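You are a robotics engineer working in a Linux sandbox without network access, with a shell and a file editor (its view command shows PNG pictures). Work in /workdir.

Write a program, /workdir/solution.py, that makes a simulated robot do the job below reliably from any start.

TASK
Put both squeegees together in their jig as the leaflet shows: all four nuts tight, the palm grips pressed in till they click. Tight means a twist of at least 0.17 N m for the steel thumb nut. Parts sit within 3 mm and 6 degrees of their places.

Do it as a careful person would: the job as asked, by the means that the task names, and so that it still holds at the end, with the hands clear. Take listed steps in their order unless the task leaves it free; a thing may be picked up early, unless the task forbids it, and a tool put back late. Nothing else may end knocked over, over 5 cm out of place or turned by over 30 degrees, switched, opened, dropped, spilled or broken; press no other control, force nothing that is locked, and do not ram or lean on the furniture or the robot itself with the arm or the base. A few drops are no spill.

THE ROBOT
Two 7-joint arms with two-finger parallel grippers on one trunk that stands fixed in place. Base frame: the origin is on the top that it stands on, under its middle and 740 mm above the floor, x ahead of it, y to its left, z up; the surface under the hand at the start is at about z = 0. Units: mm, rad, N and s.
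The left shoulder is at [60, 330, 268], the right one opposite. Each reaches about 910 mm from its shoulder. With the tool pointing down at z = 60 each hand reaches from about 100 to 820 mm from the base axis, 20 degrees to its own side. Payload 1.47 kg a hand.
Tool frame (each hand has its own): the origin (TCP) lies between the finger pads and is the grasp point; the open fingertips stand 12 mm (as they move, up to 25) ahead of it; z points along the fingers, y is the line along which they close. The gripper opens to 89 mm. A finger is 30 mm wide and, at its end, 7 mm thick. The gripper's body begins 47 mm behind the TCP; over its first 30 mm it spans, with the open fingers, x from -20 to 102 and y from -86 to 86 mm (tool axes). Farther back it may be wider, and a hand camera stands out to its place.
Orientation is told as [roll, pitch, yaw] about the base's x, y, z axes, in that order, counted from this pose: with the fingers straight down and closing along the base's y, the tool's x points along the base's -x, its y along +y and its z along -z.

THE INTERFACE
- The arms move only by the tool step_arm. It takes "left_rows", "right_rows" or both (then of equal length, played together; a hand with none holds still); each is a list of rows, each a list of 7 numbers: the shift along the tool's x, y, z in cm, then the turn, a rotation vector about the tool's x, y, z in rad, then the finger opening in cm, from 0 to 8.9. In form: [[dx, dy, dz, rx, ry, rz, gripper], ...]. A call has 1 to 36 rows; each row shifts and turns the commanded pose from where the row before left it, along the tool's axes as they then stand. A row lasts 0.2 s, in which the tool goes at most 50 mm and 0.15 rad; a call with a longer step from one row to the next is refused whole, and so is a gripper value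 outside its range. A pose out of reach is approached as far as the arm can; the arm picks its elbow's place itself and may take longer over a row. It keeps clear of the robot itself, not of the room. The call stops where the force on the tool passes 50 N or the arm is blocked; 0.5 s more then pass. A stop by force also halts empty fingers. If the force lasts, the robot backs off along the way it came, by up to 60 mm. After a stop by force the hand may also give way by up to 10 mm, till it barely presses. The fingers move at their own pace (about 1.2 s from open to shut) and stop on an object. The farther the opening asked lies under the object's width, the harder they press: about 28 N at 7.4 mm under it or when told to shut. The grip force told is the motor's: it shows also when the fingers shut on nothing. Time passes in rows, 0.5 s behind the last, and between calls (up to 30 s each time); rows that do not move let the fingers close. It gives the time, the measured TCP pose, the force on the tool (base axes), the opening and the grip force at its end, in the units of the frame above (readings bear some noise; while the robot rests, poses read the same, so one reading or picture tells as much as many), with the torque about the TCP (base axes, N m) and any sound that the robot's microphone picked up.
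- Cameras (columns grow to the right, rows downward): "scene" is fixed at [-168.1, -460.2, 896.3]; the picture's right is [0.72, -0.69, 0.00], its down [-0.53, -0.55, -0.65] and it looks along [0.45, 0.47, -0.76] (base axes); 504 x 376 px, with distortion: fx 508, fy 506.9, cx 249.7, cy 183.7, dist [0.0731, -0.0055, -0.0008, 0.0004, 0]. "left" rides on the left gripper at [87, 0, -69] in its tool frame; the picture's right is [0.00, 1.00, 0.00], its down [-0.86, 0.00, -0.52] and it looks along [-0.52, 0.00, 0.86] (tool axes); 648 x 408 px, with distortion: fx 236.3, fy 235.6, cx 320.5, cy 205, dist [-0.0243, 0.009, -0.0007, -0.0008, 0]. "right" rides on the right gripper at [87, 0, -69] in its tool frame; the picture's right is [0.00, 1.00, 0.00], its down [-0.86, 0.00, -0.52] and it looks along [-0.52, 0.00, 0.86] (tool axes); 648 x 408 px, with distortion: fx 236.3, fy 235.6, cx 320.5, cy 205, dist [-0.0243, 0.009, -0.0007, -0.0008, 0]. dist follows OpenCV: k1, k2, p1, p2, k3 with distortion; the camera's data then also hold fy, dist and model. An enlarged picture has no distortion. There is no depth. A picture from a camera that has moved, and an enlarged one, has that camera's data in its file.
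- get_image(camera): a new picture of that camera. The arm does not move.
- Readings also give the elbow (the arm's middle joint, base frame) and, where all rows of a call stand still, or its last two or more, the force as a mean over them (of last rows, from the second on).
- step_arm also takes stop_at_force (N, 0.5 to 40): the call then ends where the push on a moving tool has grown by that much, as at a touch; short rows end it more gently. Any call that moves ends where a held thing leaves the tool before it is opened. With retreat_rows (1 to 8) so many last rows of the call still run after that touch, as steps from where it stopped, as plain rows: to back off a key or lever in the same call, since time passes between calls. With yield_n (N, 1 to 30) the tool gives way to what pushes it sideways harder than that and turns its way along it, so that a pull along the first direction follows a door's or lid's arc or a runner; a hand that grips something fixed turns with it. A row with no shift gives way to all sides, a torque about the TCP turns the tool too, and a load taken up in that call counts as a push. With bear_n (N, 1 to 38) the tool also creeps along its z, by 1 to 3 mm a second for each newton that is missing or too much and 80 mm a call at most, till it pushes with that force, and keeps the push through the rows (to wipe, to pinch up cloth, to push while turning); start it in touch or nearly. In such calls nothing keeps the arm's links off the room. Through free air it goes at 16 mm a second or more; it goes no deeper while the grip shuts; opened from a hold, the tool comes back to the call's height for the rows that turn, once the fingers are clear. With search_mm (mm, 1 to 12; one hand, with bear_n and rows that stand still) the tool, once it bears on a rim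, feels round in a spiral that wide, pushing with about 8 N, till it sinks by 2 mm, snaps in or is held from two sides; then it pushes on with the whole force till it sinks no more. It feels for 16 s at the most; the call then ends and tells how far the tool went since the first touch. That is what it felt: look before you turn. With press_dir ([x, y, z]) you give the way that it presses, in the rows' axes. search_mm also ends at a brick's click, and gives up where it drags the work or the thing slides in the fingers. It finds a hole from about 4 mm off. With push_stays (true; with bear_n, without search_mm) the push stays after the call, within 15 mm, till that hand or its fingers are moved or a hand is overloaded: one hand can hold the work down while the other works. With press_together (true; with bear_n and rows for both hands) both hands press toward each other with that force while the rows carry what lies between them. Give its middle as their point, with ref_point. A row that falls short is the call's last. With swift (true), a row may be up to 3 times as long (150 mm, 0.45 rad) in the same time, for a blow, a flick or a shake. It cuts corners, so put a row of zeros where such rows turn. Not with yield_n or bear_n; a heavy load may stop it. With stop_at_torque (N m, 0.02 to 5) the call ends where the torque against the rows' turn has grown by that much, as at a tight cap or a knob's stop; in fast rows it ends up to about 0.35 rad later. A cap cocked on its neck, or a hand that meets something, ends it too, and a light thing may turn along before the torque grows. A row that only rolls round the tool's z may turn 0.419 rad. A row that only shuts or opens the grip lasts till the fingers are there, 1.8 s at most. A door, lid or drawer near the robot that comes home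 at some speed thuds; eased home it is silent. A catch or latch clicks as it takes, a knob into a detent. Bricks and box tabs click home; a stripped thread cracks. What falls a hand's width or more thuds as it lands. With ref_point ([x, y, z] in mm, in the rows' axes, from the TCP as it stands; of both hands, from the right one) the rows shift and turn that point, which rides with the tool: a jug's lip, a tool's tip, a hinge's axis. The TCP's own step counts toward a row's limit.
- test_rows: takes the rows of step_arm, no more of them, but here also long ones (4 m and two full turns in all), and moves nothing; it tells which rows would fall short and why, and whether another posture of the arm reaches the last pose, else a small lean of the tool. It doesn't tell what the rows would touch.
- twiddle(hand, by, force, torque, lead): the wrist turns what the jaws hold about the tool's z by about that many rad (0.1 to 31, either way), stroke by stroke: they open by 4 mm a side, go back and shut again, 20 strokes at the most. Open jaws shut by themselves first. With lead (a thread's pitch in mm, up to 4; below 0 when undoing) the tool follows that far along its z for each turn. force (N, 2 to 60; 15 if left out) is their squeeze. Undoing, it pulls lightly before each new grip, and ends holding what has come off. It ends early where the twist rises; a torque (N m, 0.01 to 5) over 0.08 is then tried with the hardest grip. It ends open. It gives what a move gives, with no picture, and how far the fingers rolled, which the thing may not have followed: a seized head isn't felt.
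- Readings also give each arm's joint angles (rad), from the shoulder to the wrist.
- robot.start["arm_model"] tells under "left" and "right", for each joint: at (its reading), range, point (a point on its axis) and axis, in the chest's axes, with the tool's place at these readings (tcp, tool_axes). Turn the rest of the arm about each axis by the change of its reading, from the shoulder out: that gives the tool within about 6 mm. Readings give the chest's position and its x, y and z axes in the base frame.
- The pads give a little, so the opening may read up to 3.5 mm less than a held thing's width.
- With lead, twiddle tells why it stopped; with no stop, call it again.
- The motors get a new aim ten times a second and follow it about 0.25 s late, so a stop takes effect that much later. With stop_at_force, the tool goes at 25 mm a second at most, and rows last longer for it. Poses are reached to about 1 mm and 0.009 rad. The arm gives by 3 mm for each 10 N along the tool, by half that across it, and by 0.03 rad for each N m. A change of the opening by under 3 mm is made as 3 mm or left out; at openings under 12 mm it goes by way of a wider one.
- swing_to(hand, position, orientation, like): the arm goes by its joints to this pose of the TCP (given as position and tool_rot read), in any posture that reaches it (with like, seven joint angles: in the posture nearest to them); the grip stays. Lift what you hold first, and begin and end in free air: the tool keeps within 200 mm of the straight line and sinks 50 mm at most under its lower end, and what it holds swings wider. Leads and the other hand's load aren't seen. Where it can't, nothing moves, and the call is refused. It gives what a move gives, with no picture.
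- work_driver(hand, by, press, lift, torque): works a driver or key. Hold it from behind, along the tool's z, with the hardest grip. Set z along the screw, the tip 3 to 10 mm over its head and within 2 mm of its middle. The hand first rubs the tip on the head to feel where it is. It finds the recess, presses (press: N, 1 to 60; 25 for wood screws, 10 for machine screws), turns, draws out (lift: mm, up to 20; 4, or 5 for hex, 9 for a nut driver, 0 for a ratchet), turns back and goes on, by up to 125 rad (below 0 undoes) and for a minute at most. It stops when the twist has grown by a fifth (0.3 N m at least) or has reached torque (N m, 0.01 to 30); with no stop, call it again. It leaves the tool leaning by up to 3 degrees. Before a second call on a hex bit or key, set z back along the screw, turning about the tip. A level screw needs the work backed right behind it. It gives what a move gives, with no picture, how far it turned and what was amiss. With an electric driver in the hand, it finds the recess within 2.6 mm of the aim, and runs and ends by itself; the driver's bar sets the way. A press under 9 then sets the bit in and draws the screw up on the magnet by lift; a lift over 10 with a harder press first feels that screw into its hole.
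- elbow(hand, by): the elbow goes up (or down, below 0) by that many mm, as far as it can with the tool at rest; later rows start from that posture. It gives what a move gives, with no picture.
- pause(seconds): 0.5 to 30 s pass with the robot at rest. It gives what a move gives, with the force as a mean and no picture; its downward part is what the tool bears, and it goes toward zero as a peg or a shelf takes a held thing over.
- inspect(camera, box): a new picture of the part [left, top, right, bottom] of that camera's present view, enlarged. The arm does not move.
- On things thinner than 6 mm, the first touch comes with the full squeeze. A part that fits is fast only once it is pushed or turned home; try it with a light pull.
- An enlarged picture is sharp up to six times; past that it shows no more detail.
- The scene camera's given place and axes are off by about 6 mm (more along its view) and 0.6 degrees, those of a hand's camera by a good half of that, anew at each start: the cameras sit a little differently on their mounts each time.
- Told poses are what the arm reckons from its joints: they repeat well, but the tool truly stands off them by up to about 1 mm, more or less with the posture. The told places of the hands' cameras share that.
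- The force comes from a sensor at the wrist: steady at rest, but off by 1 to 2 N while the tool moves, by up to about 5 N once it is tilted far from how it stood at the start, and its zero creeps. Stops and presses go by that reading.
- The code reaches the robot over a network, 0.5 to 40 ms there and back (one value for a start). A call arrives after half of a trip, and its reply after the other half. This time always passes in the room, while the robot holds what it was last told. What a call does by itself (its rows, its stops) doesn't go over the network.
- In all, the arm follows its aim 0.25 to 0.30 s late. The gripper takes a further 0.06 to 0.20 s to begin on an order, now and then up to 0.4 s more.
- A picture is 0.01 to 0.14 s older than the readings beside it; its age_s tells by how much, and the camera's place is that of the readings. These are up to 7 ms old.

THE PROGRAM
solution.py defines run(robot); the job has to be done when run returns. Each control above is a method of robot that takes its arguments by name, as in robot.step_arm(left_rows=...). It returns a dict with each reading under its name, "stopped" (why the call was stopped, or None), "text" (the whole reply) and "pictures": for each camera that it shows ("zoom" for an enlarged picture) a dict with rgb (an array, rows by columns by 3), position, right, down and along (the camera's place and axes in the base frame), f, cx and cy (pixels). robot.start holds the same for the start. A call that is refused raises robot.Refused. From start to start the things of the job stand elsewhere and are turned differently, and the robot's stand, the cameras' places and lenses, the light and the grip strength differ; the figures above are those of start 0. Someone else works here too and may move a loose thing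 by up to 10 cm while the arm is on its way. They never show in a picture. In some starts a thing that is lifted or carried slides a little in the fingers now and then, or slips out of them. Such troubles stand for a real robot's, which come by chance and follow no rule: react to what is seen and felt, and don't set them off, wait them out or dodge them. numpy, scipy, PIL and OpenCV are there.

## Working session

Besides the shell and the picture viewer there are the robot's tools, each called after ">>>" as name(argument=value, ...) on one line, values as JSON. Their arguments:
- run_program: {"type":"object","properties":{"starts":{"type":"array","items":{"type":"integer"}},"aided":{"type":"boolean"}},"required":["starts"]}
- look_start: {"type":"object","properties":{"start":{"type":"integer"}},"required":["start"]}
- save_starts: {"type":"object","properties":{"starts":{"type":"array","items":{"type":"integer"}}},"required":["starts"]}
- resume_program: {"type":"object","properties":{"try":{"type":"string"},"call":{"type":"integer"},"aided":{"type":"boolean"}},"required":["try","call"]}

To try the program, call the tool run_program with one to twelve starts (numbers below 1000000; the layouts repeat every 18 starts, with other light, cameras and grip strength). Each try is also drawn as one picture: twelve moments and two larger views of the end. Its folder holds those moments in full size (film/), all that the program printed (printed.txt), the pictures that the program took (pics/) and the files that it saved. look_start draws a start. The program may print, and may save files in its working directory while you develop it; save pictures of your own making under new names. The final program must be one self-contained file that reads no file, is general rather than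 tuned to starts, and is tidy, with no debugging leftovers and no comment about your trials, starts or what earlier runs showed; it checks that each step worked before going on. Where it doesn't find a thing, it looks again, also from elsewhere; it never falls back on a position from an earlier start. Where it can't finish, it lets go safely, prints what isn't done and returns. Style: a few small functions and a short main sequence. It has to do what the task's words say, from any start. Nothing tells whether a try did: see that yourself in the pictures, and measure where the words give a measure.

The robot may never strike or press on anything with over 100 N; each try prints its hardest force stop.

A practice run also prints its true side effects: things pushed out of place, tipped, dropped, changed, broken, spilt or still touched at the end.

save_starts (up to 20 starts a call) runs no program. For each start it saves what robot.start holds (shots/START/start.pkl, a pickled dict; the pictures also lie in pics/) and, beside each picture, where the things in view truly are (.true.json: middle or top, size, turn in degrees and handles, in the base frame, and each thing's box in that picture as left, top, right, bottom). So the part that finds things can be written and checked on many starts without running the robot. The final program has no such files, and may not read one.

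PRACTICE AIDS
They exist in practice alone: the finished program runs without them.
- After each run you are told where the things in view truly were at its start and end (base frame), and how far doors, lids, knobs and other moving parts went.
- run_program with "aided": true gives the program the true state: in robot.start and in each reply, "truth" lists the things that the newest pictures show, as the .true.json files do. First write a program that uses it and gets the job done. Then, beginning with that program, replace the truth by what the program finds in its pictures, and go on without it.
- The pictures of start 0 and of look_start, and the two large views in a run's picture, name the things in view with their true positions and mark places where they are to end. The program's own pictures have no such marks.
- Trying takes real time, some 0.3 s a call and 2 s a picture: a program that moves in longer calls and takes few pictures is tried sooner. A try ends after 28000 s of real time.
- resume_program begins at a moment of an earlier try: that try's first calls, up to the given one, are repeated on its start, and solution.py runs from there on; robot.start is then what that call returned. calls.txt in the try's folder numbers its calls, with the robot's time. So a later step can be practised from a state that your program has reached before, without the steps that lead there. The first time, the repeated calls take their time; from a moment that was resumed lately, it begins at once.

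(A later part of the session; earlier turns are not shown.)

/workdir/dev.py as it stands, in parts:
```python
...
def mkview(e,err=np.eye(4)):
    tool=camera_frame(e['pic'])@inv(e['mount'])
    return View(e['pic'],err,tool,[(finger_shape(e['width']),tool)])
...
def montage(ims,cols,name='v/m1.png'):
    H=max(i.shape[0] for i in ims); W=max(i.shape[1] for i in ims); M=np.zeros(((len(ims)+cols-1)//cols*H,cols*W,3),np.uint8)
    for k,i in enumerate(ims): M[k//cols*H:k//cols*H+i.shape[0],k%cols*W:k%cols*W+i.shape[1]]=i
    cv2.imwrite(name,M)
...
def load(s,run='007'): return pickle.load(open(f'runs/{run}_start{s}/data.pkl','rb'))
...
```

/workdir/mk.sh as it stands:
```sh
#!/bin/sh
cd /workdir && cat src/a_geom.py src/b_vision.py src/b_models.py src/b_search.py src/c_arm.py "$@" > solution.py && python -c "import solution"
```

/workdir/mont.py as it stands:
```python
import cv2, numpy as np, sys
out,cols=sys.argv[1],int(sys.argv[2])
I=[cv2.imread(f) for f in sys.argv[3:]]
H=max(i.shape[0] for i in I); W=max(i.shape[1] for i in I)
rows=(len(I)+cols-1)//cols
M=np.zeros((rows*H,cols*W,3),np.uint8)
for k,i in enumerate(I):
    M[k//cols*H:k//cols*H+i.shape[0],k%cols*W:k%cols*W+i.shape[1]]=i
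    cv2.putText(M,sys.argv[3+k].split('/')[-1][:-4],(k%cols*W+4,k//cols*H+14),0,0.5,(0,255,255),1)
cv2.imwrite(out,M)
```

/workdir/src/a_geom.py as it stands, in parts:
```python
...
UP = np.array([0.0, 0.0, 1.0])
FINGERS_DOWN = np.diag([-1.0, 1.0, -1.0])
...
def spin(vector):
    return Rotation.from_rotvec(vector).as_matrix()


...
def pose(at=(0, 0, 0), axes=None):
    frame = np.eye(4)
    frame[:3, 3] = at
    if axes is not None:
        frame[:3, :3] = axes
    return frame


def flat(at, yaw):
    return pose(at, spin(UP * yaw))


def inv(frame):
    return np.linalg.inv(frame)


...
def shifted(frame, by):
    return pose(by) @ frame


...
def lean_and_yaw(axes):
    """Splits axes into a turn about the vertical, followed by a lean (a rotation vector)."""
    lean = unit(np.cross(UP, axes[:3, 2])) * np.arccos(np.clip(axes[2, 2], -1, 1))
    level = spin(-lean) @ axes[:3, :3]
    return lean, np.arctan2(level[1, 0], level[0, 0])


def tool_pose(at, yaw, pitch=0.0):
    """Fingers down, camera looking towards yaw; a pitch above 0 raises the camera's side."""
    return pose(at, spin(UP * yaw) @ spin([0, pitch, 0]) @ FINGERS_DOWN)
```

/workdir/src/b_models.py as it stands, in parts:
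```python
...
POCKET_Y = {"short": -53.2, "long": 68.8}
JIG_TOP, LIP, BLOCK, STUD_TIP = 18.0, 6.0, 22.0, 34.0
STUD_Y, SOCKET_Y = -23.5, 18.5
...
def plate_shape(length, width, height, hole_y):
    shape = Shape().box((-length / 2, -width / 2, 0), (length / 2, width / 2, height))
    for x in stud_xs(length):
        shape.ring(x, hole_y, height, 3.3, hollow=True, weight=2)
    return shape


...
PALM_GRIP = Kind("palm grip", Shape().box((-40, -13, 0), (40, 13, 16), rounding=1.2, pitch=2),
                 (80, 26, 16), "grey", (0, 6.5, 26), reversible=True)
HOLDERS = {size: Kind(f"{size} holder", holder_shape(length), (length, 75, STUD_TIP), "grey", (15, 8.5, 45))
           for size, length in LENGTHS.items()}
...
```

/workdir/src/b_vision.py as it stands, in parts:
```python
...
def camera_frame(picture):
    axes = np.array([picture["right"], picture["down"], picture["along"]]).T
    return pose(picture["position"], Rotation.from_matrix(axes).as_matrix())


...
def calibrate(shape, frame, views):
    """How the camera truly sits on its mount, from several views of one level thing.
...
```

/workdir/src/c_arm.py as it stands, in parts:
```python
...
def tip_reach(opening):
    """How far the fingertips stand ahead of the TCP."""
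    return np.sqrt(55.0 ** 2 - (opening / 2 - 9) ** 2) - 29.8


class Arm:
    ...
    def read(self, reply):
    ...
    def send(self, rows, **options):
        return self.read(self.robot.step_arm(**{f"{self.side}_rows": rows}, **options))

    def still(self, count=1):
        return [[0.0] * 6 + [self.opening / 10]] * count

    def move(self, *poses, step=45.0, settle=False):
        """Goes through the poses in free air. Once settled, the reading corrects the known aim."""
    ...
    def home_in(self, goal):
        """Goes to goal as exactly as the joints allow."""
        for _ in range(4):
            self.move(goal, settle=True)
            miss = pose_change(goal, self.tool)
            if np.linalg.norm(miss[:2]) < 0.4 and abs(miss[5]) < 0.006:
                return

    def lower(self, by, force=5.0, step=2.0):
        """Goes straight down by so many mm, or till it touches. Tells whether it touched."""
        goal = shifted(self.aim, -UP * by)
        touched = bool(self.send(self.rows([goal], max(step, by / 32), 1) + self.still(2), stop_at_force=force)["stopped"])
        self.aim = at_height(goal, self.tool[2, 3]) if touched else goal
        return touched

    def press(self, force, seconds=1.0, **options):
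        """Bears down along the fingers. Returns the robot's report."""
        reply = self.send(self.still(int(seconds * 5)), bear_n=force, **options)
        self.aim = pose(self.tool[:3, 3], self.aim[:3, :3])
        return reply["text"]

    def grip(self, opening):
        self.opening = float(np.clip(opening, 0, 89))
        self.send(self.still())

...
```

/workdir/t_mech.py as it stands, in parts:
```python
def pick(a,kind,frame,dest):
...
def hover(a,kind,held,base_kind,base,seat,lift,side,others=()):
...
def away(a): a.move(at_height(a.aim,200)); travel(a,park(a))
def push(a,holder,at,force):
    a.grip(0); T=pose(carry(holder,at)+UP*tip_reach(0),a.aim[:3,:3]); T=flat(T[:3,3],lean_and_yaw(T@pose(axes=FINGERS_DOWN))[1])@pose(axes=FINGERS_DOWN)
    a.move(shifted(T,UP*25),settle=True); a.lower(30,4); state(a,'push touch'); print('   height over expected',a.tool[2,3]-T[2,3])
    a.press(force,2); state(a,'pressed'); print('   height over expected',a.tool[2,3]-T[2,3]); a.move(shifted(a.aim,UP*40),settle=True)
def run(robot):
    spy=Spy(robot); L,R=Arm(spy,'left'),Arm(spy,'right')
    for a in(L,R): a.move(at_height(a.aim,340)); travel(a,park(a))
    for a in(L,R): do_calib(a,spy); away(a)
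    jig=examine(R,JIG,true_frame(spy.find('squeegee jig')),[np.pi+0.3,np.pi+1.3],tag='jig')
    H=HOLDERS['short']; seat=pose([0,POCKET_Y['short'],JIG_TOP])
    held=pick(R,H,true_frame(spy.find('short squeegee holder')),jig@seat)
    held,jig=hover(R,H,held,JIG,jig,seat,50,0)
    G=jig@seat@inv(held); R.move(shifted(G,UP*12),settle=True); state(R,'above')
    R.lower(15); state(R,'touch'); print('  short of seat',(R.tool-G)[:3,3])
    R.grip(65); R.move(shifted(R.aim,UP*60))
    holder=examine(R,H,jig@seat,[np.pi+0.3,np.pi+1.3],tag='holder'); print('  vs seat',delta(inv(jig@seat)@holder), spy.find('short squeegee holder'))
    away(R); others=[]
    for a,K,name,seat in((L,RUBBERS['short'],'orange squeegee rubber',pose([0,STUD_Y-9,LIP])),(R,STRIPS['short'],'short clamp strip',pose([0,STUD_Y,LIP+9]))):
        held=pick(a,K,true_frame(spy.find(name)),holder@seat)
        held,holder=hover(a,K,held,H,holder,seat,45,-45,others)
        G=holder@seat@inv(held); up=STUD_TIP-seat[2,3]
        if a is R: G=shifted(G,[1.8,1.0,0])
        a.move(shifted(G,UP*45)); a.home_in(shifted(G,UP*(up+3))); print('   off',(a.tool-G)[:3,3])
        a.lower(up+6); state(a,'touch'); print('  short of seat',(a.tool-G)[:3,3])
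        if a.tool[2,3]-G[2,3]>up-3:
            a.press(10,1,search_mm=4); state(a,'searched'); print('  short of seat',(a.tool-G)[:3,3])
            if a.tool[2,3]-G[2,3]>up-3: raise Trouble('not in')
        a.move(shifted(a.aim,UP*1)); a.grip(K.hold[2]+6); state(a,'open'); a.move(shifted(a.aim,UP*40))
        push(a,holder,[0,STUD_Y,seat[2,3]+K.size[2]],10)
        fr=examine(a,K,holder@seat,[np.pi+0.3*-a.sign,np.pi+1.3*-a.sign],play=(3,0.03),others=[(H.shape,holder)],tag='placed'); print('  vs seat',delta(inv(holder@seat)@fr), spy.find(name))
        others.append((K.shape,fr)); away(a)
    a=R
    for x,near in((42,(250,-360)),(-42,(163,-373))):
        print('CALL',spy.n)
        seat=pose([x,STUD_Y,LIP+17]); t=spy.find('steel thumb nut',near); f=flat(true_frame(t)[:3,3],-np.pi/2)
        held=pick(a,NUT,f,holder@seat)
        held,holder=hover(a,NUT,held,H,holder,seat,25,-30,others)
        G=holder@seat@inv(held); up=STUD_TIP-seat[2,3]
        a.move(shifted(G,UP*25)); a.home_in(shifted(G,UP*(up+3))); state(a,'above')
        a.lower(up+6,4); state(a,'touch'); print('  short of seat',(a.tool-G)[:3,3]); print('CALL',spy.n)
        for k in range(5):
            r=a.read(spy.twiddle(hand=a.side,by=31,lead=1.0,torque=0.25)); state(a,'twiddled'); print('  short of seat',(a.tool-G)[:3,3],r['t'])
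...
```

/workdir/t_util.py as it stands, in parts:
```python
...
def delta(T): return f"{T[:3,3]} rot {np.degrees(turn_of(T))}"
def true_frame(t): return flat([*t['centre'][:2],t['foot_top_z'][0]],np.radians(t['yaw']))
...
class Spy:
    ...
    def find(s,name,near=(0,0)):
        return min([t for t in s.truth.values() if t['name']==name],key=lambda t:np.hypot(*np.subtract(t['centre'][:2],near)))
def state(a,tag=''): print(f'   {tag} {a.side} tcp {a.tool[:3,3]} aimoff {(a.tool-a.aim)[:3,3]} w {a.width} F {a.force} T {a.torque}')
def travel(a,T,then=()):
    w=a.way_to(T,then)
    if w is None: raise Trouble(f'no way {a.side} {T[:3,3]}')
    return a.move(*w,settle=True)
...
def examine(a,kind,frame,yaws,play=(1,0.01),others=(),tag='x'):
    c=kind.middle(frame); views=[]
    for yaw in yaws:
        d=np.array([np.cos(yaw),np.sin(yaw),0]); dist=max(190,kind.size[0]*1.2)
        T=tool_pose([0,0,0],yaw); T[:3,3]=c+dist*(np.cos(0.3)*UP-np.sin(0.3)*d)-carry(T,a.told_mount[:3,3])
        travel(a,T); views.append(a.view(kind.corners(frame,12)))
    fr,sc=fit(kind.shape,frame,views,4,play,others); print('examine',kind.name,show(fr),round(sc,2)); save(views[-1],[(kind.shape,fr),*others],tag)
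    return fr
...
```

```bash
cd /workdir && cut -c1-260 runs/010_start14/printed.txt | sed -n 17,75p; ls runs/010_start14; python mont.py v/m1.png 2 runs/010_start14/o0{14,15,16,17,18}*.png
```

```text
  vs seat [-0.06 -1.14 -0.44] rot [-0.02 -0.02 -0.02] {'name': 'short squeegee holder', 'centre': [317.0, -20.0, 35.0], 'size': [140.0, 75.0, 34.0], 'yaw': -90.0, 'tilt': 0, 'foot_top_z': [18.0, 52.0]}
examine orange rubber [388.25 275.88  15.48] yaw -89.68 lean [-0.07  0.05] 0.79
   down left tcp [388.6 275.8  40.6] aimoff [ 0.33 -0.11  0.  ] w 70.0 F [-0.7  0.2 -0.3] T [-0.02 -0.1   0.01]
   shut left tcp [388.8 275.8  40.7] aimoff [ 0.53 -0.11  0.1 ] w 48.0 F [-0.3 -0.4  0.2] T [ 0.05 -0.12 -0.01]
   lifted left tcp [389.1 276.  130.3] aimoff [0.25 0.03 0.09] w 48.0 F [-0.5  0.  -1.1] T [-0.01 -0.07  0.  ]
  in hand moved [ 1.02 -0.51 -0.35] rot [ 0.2  -0.02 -0.05] 0.82
   hover left tcp [240.3 -19.8  94.5] aimoff [-0.02  0.02 -0.04] w 48.0 F [-0.6 -0.2 -1.1] T [ 0.03 -0.09  0.  ]
  in hand moved [-0.06  0.01 -0.08] rot [ 0.11 -0.08  0.11] 0.83
  base moved [-1.86  0.81  0.02] rot [0.   0.   0.17] 0.7
   off [ 0.17  0.27 31.15]
   [106] step_arm {'stop_at_force': 5.0} | stopped in row 4 (left hand): the force on the tool changed by as much as was asked; the commanded pose now lies on the row's line, as far along as the tool got
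   touch left tcp [286.1 -18.2  77.2] aimoff [ 0.05 -0.42  0.  ] w 48.0 F [-0.8 -0.8 -0.3] T [ 0.04 -0.05  0.  ]
  short of seat [ 0.17 -0.23 27.75]
   [107] step_arm {'bear_n': 10, 'search_mm': 4} | the left tool went since the first touch: [-1.8, 0.7, -14.4] / stopped in row 5 (left hand): it sank and bears again, or is held from two sides; the commanded pose is now the measured one
   searched left tcp [284.3 -17.7  62.7] aimoff [0. 0. 0.] w 48.0 F [-1.3 -0.3  0.8] T [ 0.03 -0.1   0.02]
  short of seat [-1.63  0.27 13.25]
   open left tcp [284.2 -17.5  63.2] aimoff [-0.1  0.2 -0.5] w 54.0 F [-1.3 -0.3 -0.9] T [ 0.02 -0.01 -0.01]
   [113] step_arm {'stop_at_force': 4} | stopped in row 14 (left hand): the force on the tool changed by as much as was asked; the commanded pose now lies on the row's line, as far along as the tool got
   push touch left tcp [293.1 -19.5  58.3] aimoff [-0.4 -1.1  0. ] w 0.0 F [-2.4  2.7  7.8] T [ 0.12 -0.03 -0.03]
   height over expected 1.0747056054749748
   [114] step_arm {'bear_n': 10} | 
   pressed left tcp [293.1 -19.6  58.1] aimoff [0. 0. 0.] w 0.0 F [-2.1  3.2 10.3] T [ 0.09 -0.04 -0.01]
   height over expected 0.8747056054749791
examine orange rubber [284.33 -18.24  25.04] yaw -89.32 lean [ 0.31 -0.2 ] 0.66
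  vs seat [-0.52 -0.28  1.22] rot [0.54 0.26 0.24] {'name': 'orange squeegee rubber', 'centre': [285.0, -19.0, 30.0], 'size': [140.0, 48.0, 9.0], 'yaw': -90.0, 'tilt': 0, 'foot_top_z': [25.0, 34.0]}
examine short clamp strip [ 313.33 -314.72   15.47] yaw -89.82 lean [0.04 0.02] 0.83
   down right tcp [ 313.4 -314.9   42.6] aimoff [ 0.06 -0.16  0.07] w 47.5 F [-0.4  0.3  0.7] T [-0.05 -0.04  0.  ]
   shut right tcp [ 313.4 -315.    42.1] aimoff [ 0.06 -0.26 -0.43] w 26.0 F [-0.4  0.1  0.5] T [-0.03 -0.04  0.  ]
   lifted right tcp [ 313.1 -314.7  130.1] aimoff [-0.07  0.01  0.03] w 26.0 F [ 0.1  0.2 -0.3] T [-0.04  0.03  0.  ]
  in hand moved [-0.67  1.12 -0.16] rot [0.02 0.07 0.41] 0.84
   hover right tcp [248.  -20.1 104.9] aimoff [-0.01 -0.03  0.02] w 26.0 F [-0.1  0.   0.1] T [-0.02 -0.01  0.  ]
  in hand moved [ 0.8   0.11 -0.37] rot [-0.01  0.16  0.01] 0.87
  base moved [ 0.78  0.26 -0.01] rot [-0.    0.   -0.22] 0.7
   off [-0.23  0.42 22.38]
   [148] step_arm {'stop_at_force': 5.0} | stopped in row 4 (right hand): the force on the tool changed by as much as was asked; the commanded pose now lies on the row's line, as far along as the tool got
   touch right tcp [294.6 -17.8  79.4] aimoff [0.03 0.33 0.  ] w 26.0 F [-0.4 -0.5  1.1] T [ 0.06 -0.01  0.  ]
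  short of seat [-0.13  0.62 19.48]
   [149] step_arm {'bear_n': 10, 'search_mm': 4} | the right tool went since the first touch: [-1.5, -1.7, -14.3] / stopped in row 5 (right hand): it sank and bears again, or is held from two sides; the commanded pose is now the measured one
   searched right tcp [293.5 -19.3  65. ] aimoff [0. 0. 0.] w 26.0 F [-0.4 -0.5  1.4] T [ 0.01 -0.04  0.02]
  short of seat [-1.23 -0.88  5.08]
   open right tcp [293.3 -19.4  65.8] aimoff [-0.2 -0.1 -0.2] w 32.0 F [-0.3 -0.1  0.6] T [ 0.   -0.04  0.  ]
   [155] step_arm {'stop_at_force': 4} | stopped in row 14 (right hand): the force on the tool changed by as much as was asked; the commanded pose now lies on the row's line, as far along as the tool got
   push touch right tcp [293.4 -19.4  66.4] aimoff [-0.31 -0.15  0.  ] w 0.0 F [ 0.2 -0.1  0.9] T [-0.02 -0.01  0.  ]
   height over expected 1.190729662553025
   [156] step_arm {'bear_n': 10} | 
   pressed right tcp [293.5 -19.2  66.3] aimoff [0. 0. 0.] w 0.0 F [-2.6 -3.8 10.7] T [-0.07  0.14  0.02]
   height over expected 1.0907296625530165
examine short clamp strip [293.21 -19.16  34.18] yaw -90.00 lean [0.35 0.7 ] 0.84
  vs seat [-0.22 -0.73  1.42] rot [-0.36  0.31 -0.22] {'name': 'short clamp strip', 'centre': [294.0, -19.0, 38.0], 'size': [140.0, 26.0, 8.0], 'yaw': -90.0, 'tilt': 0, 'foot_top_z': [34.0, 42.0]}
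CALL 166
examine thumb nut [ 249.54 -359.55    8.35] yaw -92.11 lean [0. 0.] 0.92
   down right tcp [ 249.6 -359.9   40.4] aimoff [ 0.06 -0.35  0.41] w 45.2 F [-0.2  0.1  0.8] T [-0.03 -0.02  0.  ]
   shut right tcp [ 249.5 -359.8   40.4] aimoff [-0.04 -0.25  0.41] w 23.5 F [-0.5  0.1  1. ] T [-0.03 -0.01  0.  ]
   lifted right tcp [ 249.4 -359.9  130.5] aimoff [-0.04 -0.11  0.15] w 23.5 F [0.  0.3 0.2] T [-0.05  0.01  0.  ]
  in hand moved [-0.45  0.94  0.02] rot [0. 0. 0.] 0.94
   hover right tcp [263.6 -62.2  98.2] aimoff [0.03 0.02 0.08] w 23.5 F [0.  0.  0.5] T [-0.02  0.   -0.01]
  base moved [-0.37 -0.41 -0.03] rot [-0.    0.    0.17] 0.71
   above right tcp [293.1 -61.5  86.3] aimoff [ 0.01  0.1  -0.13] w 23.5 F [0.  0.  0.5] T [0.   0.01 0.  ]
   [187] step_arm {'stop_at_force': 4} | stopped in row 5 (right hand): the force on the tool changed by as much as was asked; the commanded pose now lies on the row's line, as far along as the tool got
calls.txt
film
film.png
o001_jig.png
o002_pick.png
o003_held.png
o004_hover.png
o005_holder.png
o006_pick.png
o007_held.png
o008_hover.png
o009_placed.png
o010_pick.png
o011_held.png
o012_hover.png
o013_placed.png
o014_pick.png
o015_held.png
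o016_hover.png
o017_nut.png
pics
printed.txt
solution.py[ WARN:0@0.027] global loadsave.cpp:275 findDecoder imread_('runs/010_start14/o018*.png'): can't open/read file: check file path/integrity
Traceback (most recent call last):
  File "/workdir/mont.py", line 4, in <module>
    H=max(i.shape[0] for i in I); W=max(i.shape[1] for i in I)
  File "/workdir/mont.py", line 4, in <genexpr>
    H=max(i.shape[0] for i in I); W=max(i.shape[1] for i in I)
          ^^^^^^^
AttributeError: 'NoneType' object has no attribute 'shape'
```

View /workdir/v/m1.png

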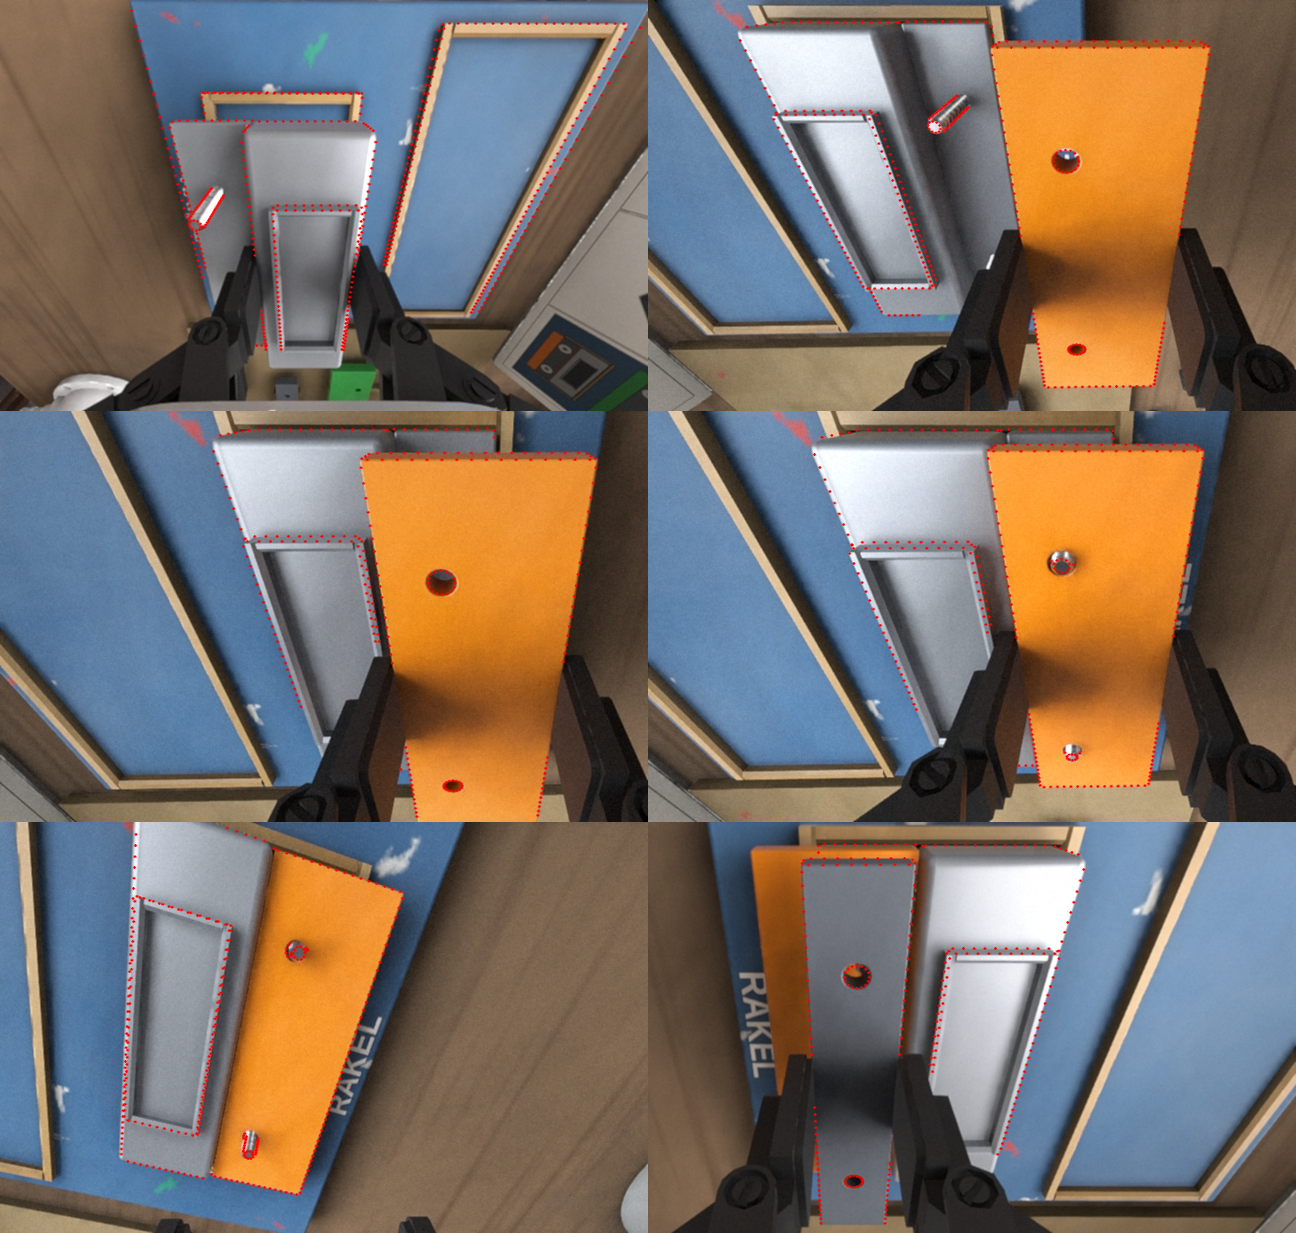

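```bash
cd /workdir
sed -i 's/JIG_TOP, LIP, BLOCK, STUD_TIP = 18.0, 6.0,/JIG_TOP, LIP, BLOCK, STUD_TIP = 18.0, 7.0,/' src/b_models.py
head -2 runs/010_start14/printed.txt; sed -n 16,16p runs/010_start14/printed.txt
python - <<'E'
s=open('/workdir/t_mech.py').read()
s=s[:s.index('def run(robot)')]+'''def run(robot):
    print(list(robot.start), time.time())
    st=pickle.load(open('/workdir/runs/008_start14/state.pkl','rb'))
    robot.start={**st['start'],**{k:v for k,v in robot.start.items() if k not in('pictures','truth')}}
    spy=Spy(robot); spy.truth=st['truth']; L,R=Arm(spy,'left'),Arm(spy,'right')
    for a in (L,R):
        a.told_mount=inv(Arm(type('r',(),dict(start=st['start'])),a.side).tool)@camera_frame(a.lens); a.mount_error=st['err'][a.side]
    a=R; H=HOLDERS['short']; holder=flat([316.8,-19.9,18],-np.pi/2); others=[]
    K=PALM_GRIP; seat=pose([0,SOCKET_Y,BLOCK]); print('CALL',spy.n)
    held=pick(a,K,true_frame(spy.find('palm grip',(250,-245))),holder@seat)
    held,holder=hover(a,K,held,H,holder,seat,30,40,others)
    G=holder@seat@inv(held)
    a.move(shifted(G,UP*30)); a.home_in(shifted(G,UP*10)); state(a,'above')
    a.lower(20); state(a,'touch'); print('  short of seat',(a.tool-G)[:3,3])
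    a.press(10,1,search_mm=3); state(a,'searched'); print('  short of seat',(a.tool-G)[:3,3])
    a.grip(K.hold[2]+8); state(a,'open'); a.move(shifted(a.aim,UP*40))
    fr=examine(a,K,holder@seat,[np.pi+0.3,np.pi+1.3],play=(3,0.03),tag='grip'); print('  vs seat',delta(inv(holder@seat)@fr), spy.find('palm grip',fr[:2,3]))
    travel(a,shifted(G,UP*50))
    push(a,holder,[0,SOCKET_Y,BLOCK+16],38)
    fr=examine(a,K,holder@seat,[np.pi+0.3,np.pi+1.3],play=(3,0.03),tag='grip'); print('  vs seat',delta(inv(holder@seat)@fr), spy.find('palm grip',fr[:2,3]))
    print(time.time())
    # measure the twist that the nut holds
    N=tool_pose([293.4,-61.8,42+6.5+tip_reach(23)],np.pi/2); a.grip(36); travel(a,shifted(N,UP*40)); a.home_in(shifted(N,UP*20)); a.lower(20); a.grip(0); state(a,'nut held')
    for k in range(10):
        a.move(a.aim@pose(axes=spin([0,0,0.01])),settle=False); a.send(a.still(3)); print('   turn',k,a.torque,lean_and_yaw(a.tool@pose(axes=FINGERS_DOWN))[1])
        if abs(a.torque[2])>0.35: break
    a.grip(36); a.move(shifted(a.aim,UP*60),settle=True)
    t=time.time(); a.move(shifted(a.aim,-UP*40),settle=True); a.lower(20); r=a.read(spy.twiddle(hand='right',by=3,lead=1.0,torque=0.28)); print(time.time()-t, r['t'], r['stopped'], list(r))
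    a.aim=a.tool; a.opening=a.width; away(a)
'''
open('/workdir/t_mech2.py','w').write(s)
E
./mk.sh t_util.py t_mech2.py
```

```text
calib left [-0.4  -0.57  9.19] rot [-0.21  0.24  0.08] [388.19 276.09  15.  ] yaw -89.69 lean [-0.  0.] 0.5872016387495342
calib right [-3.23  2.86 -3.62] rot [ 0.07 -0.12 -0.03] [ 388.34 -314.54   15.  ] yaw -89.79 lean [-0.  0.] 0.5664511389393334
examine short holder [316.27 -20.35  17.61] yaw -89.73 lean [0.05 0.35] 0.7
```

>>> resume_program(try="010_start14", call=197, aided=true)

```text
start 14: the program ran to its end; ended at 513 s after 81 calls; force stops 0; side effects: none; picture: runs/011_start14/film.png
truly, at the start (base frame, mm): squeegee jig middle [370.0, -20.0, 12.0], turned -90.0 degrees; long squeegee holder middle [502.0, 332.0, 25.0], turned 95.0 degrees; green squeegee rubber middle [389.0, -315.0, 20.0], turned -90.0 degrees; long clamp strip middle [314.0, 275.0, 19.0], turned -90.0 degrees; short squeegee holder middle [488.0, -315.0, 25.0], turned -90.0 degrees; orange squeegee rubber middle [389.0, 275.0, 20.0], turned -90.0 degrees; short clamp strip middle [314.0, -315.0, 19.0], turned -90.0 degrees; steel thumb nut middle [174.0, 315.0, 9.0], turned 129.0 degrees; steel thumb nut middle [186.0, 253.0, 9.0], turned -80.0 degrees; palm grip middle [130.0, 188.0, 8.0], turned -31.0 degrees; steel thumb nut middle [250.0, -360.0, 17.0], turned -90.0 degrees; steel thumb nut middle [163.0, -373.0, 9.0], turned 169.0 degrees; palm grip middle [250.0, -245.0, 16.0], turned -90.0 degrees; squeegees parts board middle [380.0, -315.0, 8.0], turned -90.0 degrees; squeegees parts board middle [380.0, 275.0, 8.0], turned -90.0 degrees; leaflet middle [655.0, -20.0, 133.0], turned -90.0 degrees
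truly, at the end (base frame, mm): squeegee jig middle [370.0, -20.0, 12.0], turned -90.0 degrees; long squeegee holder middle [502.0, 332.0, 25.0], turned 95.0 degrees; green squeegee rubber middle [389.0, -315.0, 20.0], turned -90.0 degrees; long clamp strip middle [314.0, 275.0, 19.0], turned -90.0 degrees; short squeegee holder middle [317.0, -20.0, 35.0], turned -90.0 degrees; orange squeegee rubber middle [285.0, -19.0, 29.0], turned -89.0 degrees; short clamp strip middle [293.0, -19.0, 38.0], turned -90.0 degrees; steel thumb nut middle [174.0, 315.0, 9.0], turned 129.0 degrees; steel thumb nut middle [186.0, 253.0, 9.0], turned -80.0 degrees; palm grip middle [130.0, 188.0, 8.0], turned -31.0 degrees; steel thumb nut middle [294.0, -62.0, 51.0], turned -99.0 degrees; steel thumb nut middle [163.0, -373.0, 9.0], turned 169.0 degrees; palm grip middle [334.0, -19.0, 48.0], turned -90.0 degrees
8 -1.05  1.8 ]
   open right tcp [334.9 -20.5  72.1] aimoff [ 0.  -0.1 -1.3] w 34.0 F [0.1 0.5 0.7] T [-0.08  0.02  0.01]
examine palm grip [334.2  -20.32  42.03] yaw -89.76 lean [-0.24 -0.43] 0.91
  vs seat [ 0.61 -1.47  2.04] rot [ 0.43 -0.25 -0.27] {'name': 'palm grip', 'centre': [334.0, -20.0, 78.0], 'size': [80.0, 26.0, 16.0], 'yaw': -90.0, 'tilt': 0, 'foot_top_z': [70.0, 86.0]}
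   [36] step_arm {'stop_at_force': 4} | stopped in row 14 (right hand): the force on the tool changed by as much as was asked; the commanded pose now lies on the row's line, as far along as the tool got
   push touch right tcp [335.7 -19.4  81.9] aimoff [ 0.22 -0.05  0.  ] w 0.0 F [-0.3  0.5  1.3] T [-0.1  -0.02  0.  ]
   height over expected 1.4453476520008337
   [37] step_arm {'bear_n': 38} | heard: snap
   pressed right tcp [336.1 -18.9  80.3] aimoff [0. 0. 0.] w 0.0 F [-12.6 -13.1  37.5] T [-0.36  0.31  0.05]
   height over expected -0.15465234799917482
examine palm grip [334.18 -19.99  40.28] yaw -89.61 lean [-0.18 -0.61] 0.88
  vs seat [ 0.28 -1.49  0.28] rot [ 0.6  -0.19 -0.12] {'name': 'palm grip', 'centre': [334.0, -20.0, 78.0], 'size': [80.0, 26.0, 16.0], 'yaw': -90.0, 'tilt': 0, 'foot_top_z': [70.0, 86.0]}
1798809393.2103238
   nut held right tcp [293.6 -61.9  74.3] aimoff [ 0.27 -0.38  0.69] w 23.2 F [1.2 0.6 0.7] T [-0.04 -0.04  0.07]
   turn 0 [-0.13 -0.19  0.13] 1.5590040000066665
   turn 1 [-0.09 -0.02  0.15] 1.5550040000066667
   turn 2 [-0.04 -0.06  0.16] 1.5430040000066667
   turn 3 [-0.06 -0.04  0.22] 1.53800300000325
   turn 4 [-0.1  -0.07  0.17] 1.52400300000325
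   turn 5 [-0.1  -0.01  0.17] 1.51100300000325
   turn 6 [-0.05 -0.04  0.14] 1.506
   turn 7 [-0.12 -0.05  0.15] 1.4939999999999998
   turn 8 [-0.09 -0.04  0.17] 1.48
   turn 9 [-0.15 -0.1   0.12] 1.4749979999986667
   [78] twiddle {'hand': 'right', 'by': 3, 'lead': 1.0, 'torque': 0.28} | fingers rolled: 0.367 / strokes: 2 / stopped: the twist at the wrist rose to the torque asked for
43.57512426376343 507.6 the twist at the wrist rose to the torque asked for ['stopped', 'text', 't', 'left_position', 'left_tool_rot', 'left_contact_force', 'left_mean force', 'left_wrist_torque', 'left_width', 'left_grasp_force', 'left_joint angles', 'left_elbow', 'right_position', 'right_tool_rot', 'right_contact_force', 'right_mean force', 'right_wrist_torque', 'right_width', 'right_grasp_force', 'right_joint angles', 'right_elbow', 'chest position', 'chest axes', 'fingers rolled', 'strokes', 'truth', 'pictures']
```

```bash
cd /workdir && cut -c1-300 runs/011_start14/printed.txt | head -20; ls runs/011_start14 runs/011_start14/film; python mont.py v/m1.png 2 runs/010_start14/o015*.png runs/010_start14/o016*.png runs/010_start14/o017*.png runs/011_start14/o003*.png runs/011_start14/o004*.png runs/011_start14/o005*.png
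```

```text
['stopped', 'text', 't', 'left_position', 'left_tool_rot', 'left_contact_force', 'left_wrist_torque', 'left_width', 'left_grasp_force', 'left_joint angles', 'left_elbow', 'right_position', 'right_tool_rot', 'right_contact_force', 'right_wrist_torque', 'right_width', 'right_grasp_force', 'right_joint
CALL 0
examine palm grip [ 249.37 -244.83    8.12] yaw -89.79 lean [ 0.02 -0.03] 0.79
   down right tcp [ 249.  -244.5   39.4] aimoff [-0.36  0.34 -0.28] w 48.0 F [-0.3  0.4  0.9] T [-0.07 -0.03  0.  ]
   shut right tcp [ 249.1 -244.5   39.5] aimoff [-0.26  0.34 -0.18] w 26.0 F [-0.4  0.4  1.2] T [-0.11 -0.01  0.  ]
   lifted right tcp [ 249.3 -244.7  129.7] aimoff [-0.02  0.04 -0.09] w 26.0 F [-0.2  0.5  0.2] T [-0.08 -0.02 -0.01]
  in hand moved [ 0.06  0.61 -0.11] rot [-0.05 -0.02  0.31] 0.97
   hover right tcp [374.5 -19.5 102. ] aimoff [0.03 0.   0.15] w 26.0 F [-0.4  0.3  0.3] T [-0.06 -0.05  0.  ]
  in hand moved [-0.03  0.07 -0.12] rot [ 0.03 -0.    0.2 ] 0.9
  base moved [-0.03  0.37 -0.  ] rot [-0.    0.    0.51] 0.59
   above right tcp [334.9 -19.1  81.2] aimoff [ 0.05  0.08 -0.12] w 26.0 F [-0.5  0.2  0.2] T [-0.04 -0.07  0.01]
   [22] step_arm {'stop_at_force': 5.0} | stopped in row 7 (right hand): the force on the tool changed by as much as was asked; the commanded pose now lies on the row's line, as far along as the tool got
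   touch right tcp [335.1 -19.3  72.9] aimoff [ 0.25 -0.12  0.  ] w 26.0 F [-0.1  0.7  1.2] T [-0.13  0.02  0.01]
  short of seat [0.38 0.05 1.3 ]
   [23] step_arm {'bear_n': 10, 'search_mm': 3} | the right tool went since the first touch: [-0.2, -1.6, 0.5] / stopped in row 5 (right hand): it sank and bears again, or is held from two sides; the commanded pose is now the measured one
   searched right tcp [334.9 -20.4  73.4] aimoff [0. 0. 0.] w 26.0 F [-0.4  0.2  2.5] T [-0.09 -0.01  0.01]
  short of seat [ 0.18 -1.05  1.8 ]
   open right tcp [334.9 -20.5  72.1] aimoff [ 0.  -0.1 -1.3] w 34.0 F [0.1 0.5 0.7] T [-0.08  0.02  0.01]
examine palm grip [334.2  -20.32  42.03] yaw -89.76 lean [-0.24 -0.43] 0.91
  vs seat [ 0.61 -1.47  2.04] rot [ 0.43 -0.25 -0.27] {'name': 'palm grip', 'centre': [334.0, -20.0, 78.0], 'size': [80.0, 26.0, 16.0], 'yaw': -90.0, 'tilt': 0, 'foot_top_z': [70.0, 86.0]}
runs/011_start14:
calls.txt
film
film.png
o001_pick.png
o002_held.png
o003_hover.png
o004_grip.png
o005_grip.png
pics
printed.txt
solution.py

runs/011_start14/film:
00_0s.png
01_26s.png
02_45s.png
03_69s.png
04_88s.png
05_113s.png
06_134s.png
07_169s.png
08_199s.png
09_357s.png
10_424s.png
11_513s.png
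```

View /workdir/v/m1.png

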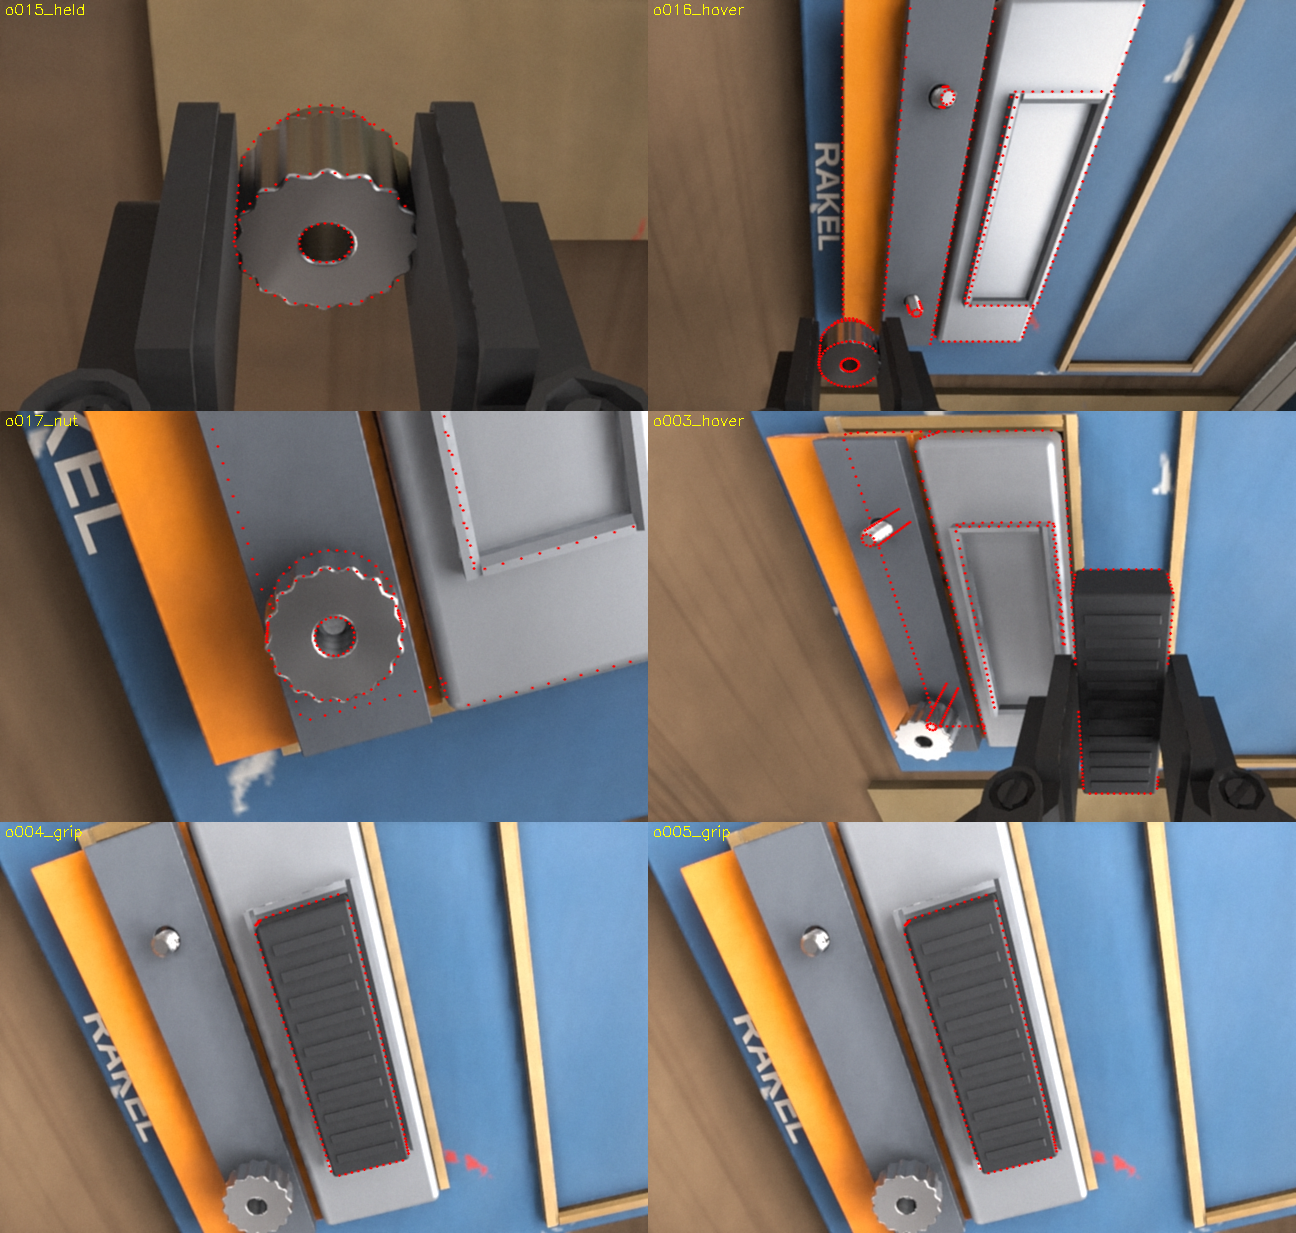

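```bash
cd /workdir
cat > geo3.py <<'E'
from dev import *
import sys
Ds={s:load(s) for s in(2,8,12,13,15,17)}
errs={}
for s,D in Ds.items():
    errs[s]={}
    for side in('left','right'):
        es=[e for e in D['data'] if e['side']==side and e['tag'].startswith('calib')]
        t=[t for t in D['truth'] if t['name']==es[0]['tag'][6:]][0]
        errs[s][side]=calibrate(plate_shape(t['size'][0],48,9,9),true_frame(t),[mkview(e) for e in es])[0]
pickle.dump(errs,open('errs007.pkl','wb'))
ims=[]
for s,D in Ds.items():
    for e in D['data']:
        if e['tag'].startswith('close') and 'nut' in e['tag'] and e['thing']['tilt']>45: ims.append(e['pic']['rgb'][:,:,::-1]); print(s,e['thing'])
montage(ims,2)
E
python geo3.py
```

```text
2 {'name': 'steel thumb nut', 'centre': [197.0, 299.0, 11.0], 'size': [24.0, 24.0, 18.0], 'yaw': 87.0, 'tilt': 90, 'foot_top_z': [-3.0, 26.0]}
2 {'name': 'steel thumb nut', 'centre': [197.0, 299.0, 11.0], 'size': [24.0, 24.0, 18.0], 'yaw': 87.0, 'tilt': 90, 'foot_top_z': [-3.0, 26.0]}
2 {'name': 'steel thumb nut', 'centre': [266.0, -578.0, 11.0], 'size': [24.0, 24.0, 18.0], 'yaw': 0.0, 'tilt': 90, 'foot_top_z': [-3.0, 26.0]}
2 {'name': 'steel thumb nut', 'centre': [266.0, -578.0, 11.0], 'size': [24.0, 24.0, 18.0], 'yaw': 0.0, 'tilt': 90, 'foot_top_z': [-3.0, 26.0]}
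8 {'name': 'steel thumb nut', 'centre': [138.0, 204.0, 11.0], 'size': [24.0, 24.0, 18.0], 'yaw': 79.0, 'tilt': 90, 'foot_top_z': [-3.0, 26.0]}
8 {'name': 'steel thumb nut', 'centre': [138.0, 204.0, 11.0], 'size': [24.0, 24.0, 18.0], 'yaw': 79.0, 'tilt': 90, 'foot_top_z': [-3.0, 26.0]}
15 {'name': 'steel thumb nut', 'centre': [145.0, -454.0, 11.0], 'size': [24.0, 24.0, 18.0], 'yaw': 89.0, 'tilt': 90, 'foot_top_z': [-5.0, 28.0]}
15 {'name': 'steel thumb nut', 'centre': [145.0, -454.0, 11.0], 'size': [24.0, 24.0, 18.0], 'yaw': 89.0, 'tilt': 90, 'foot_top_z': [-5.0, 28.0]}
```

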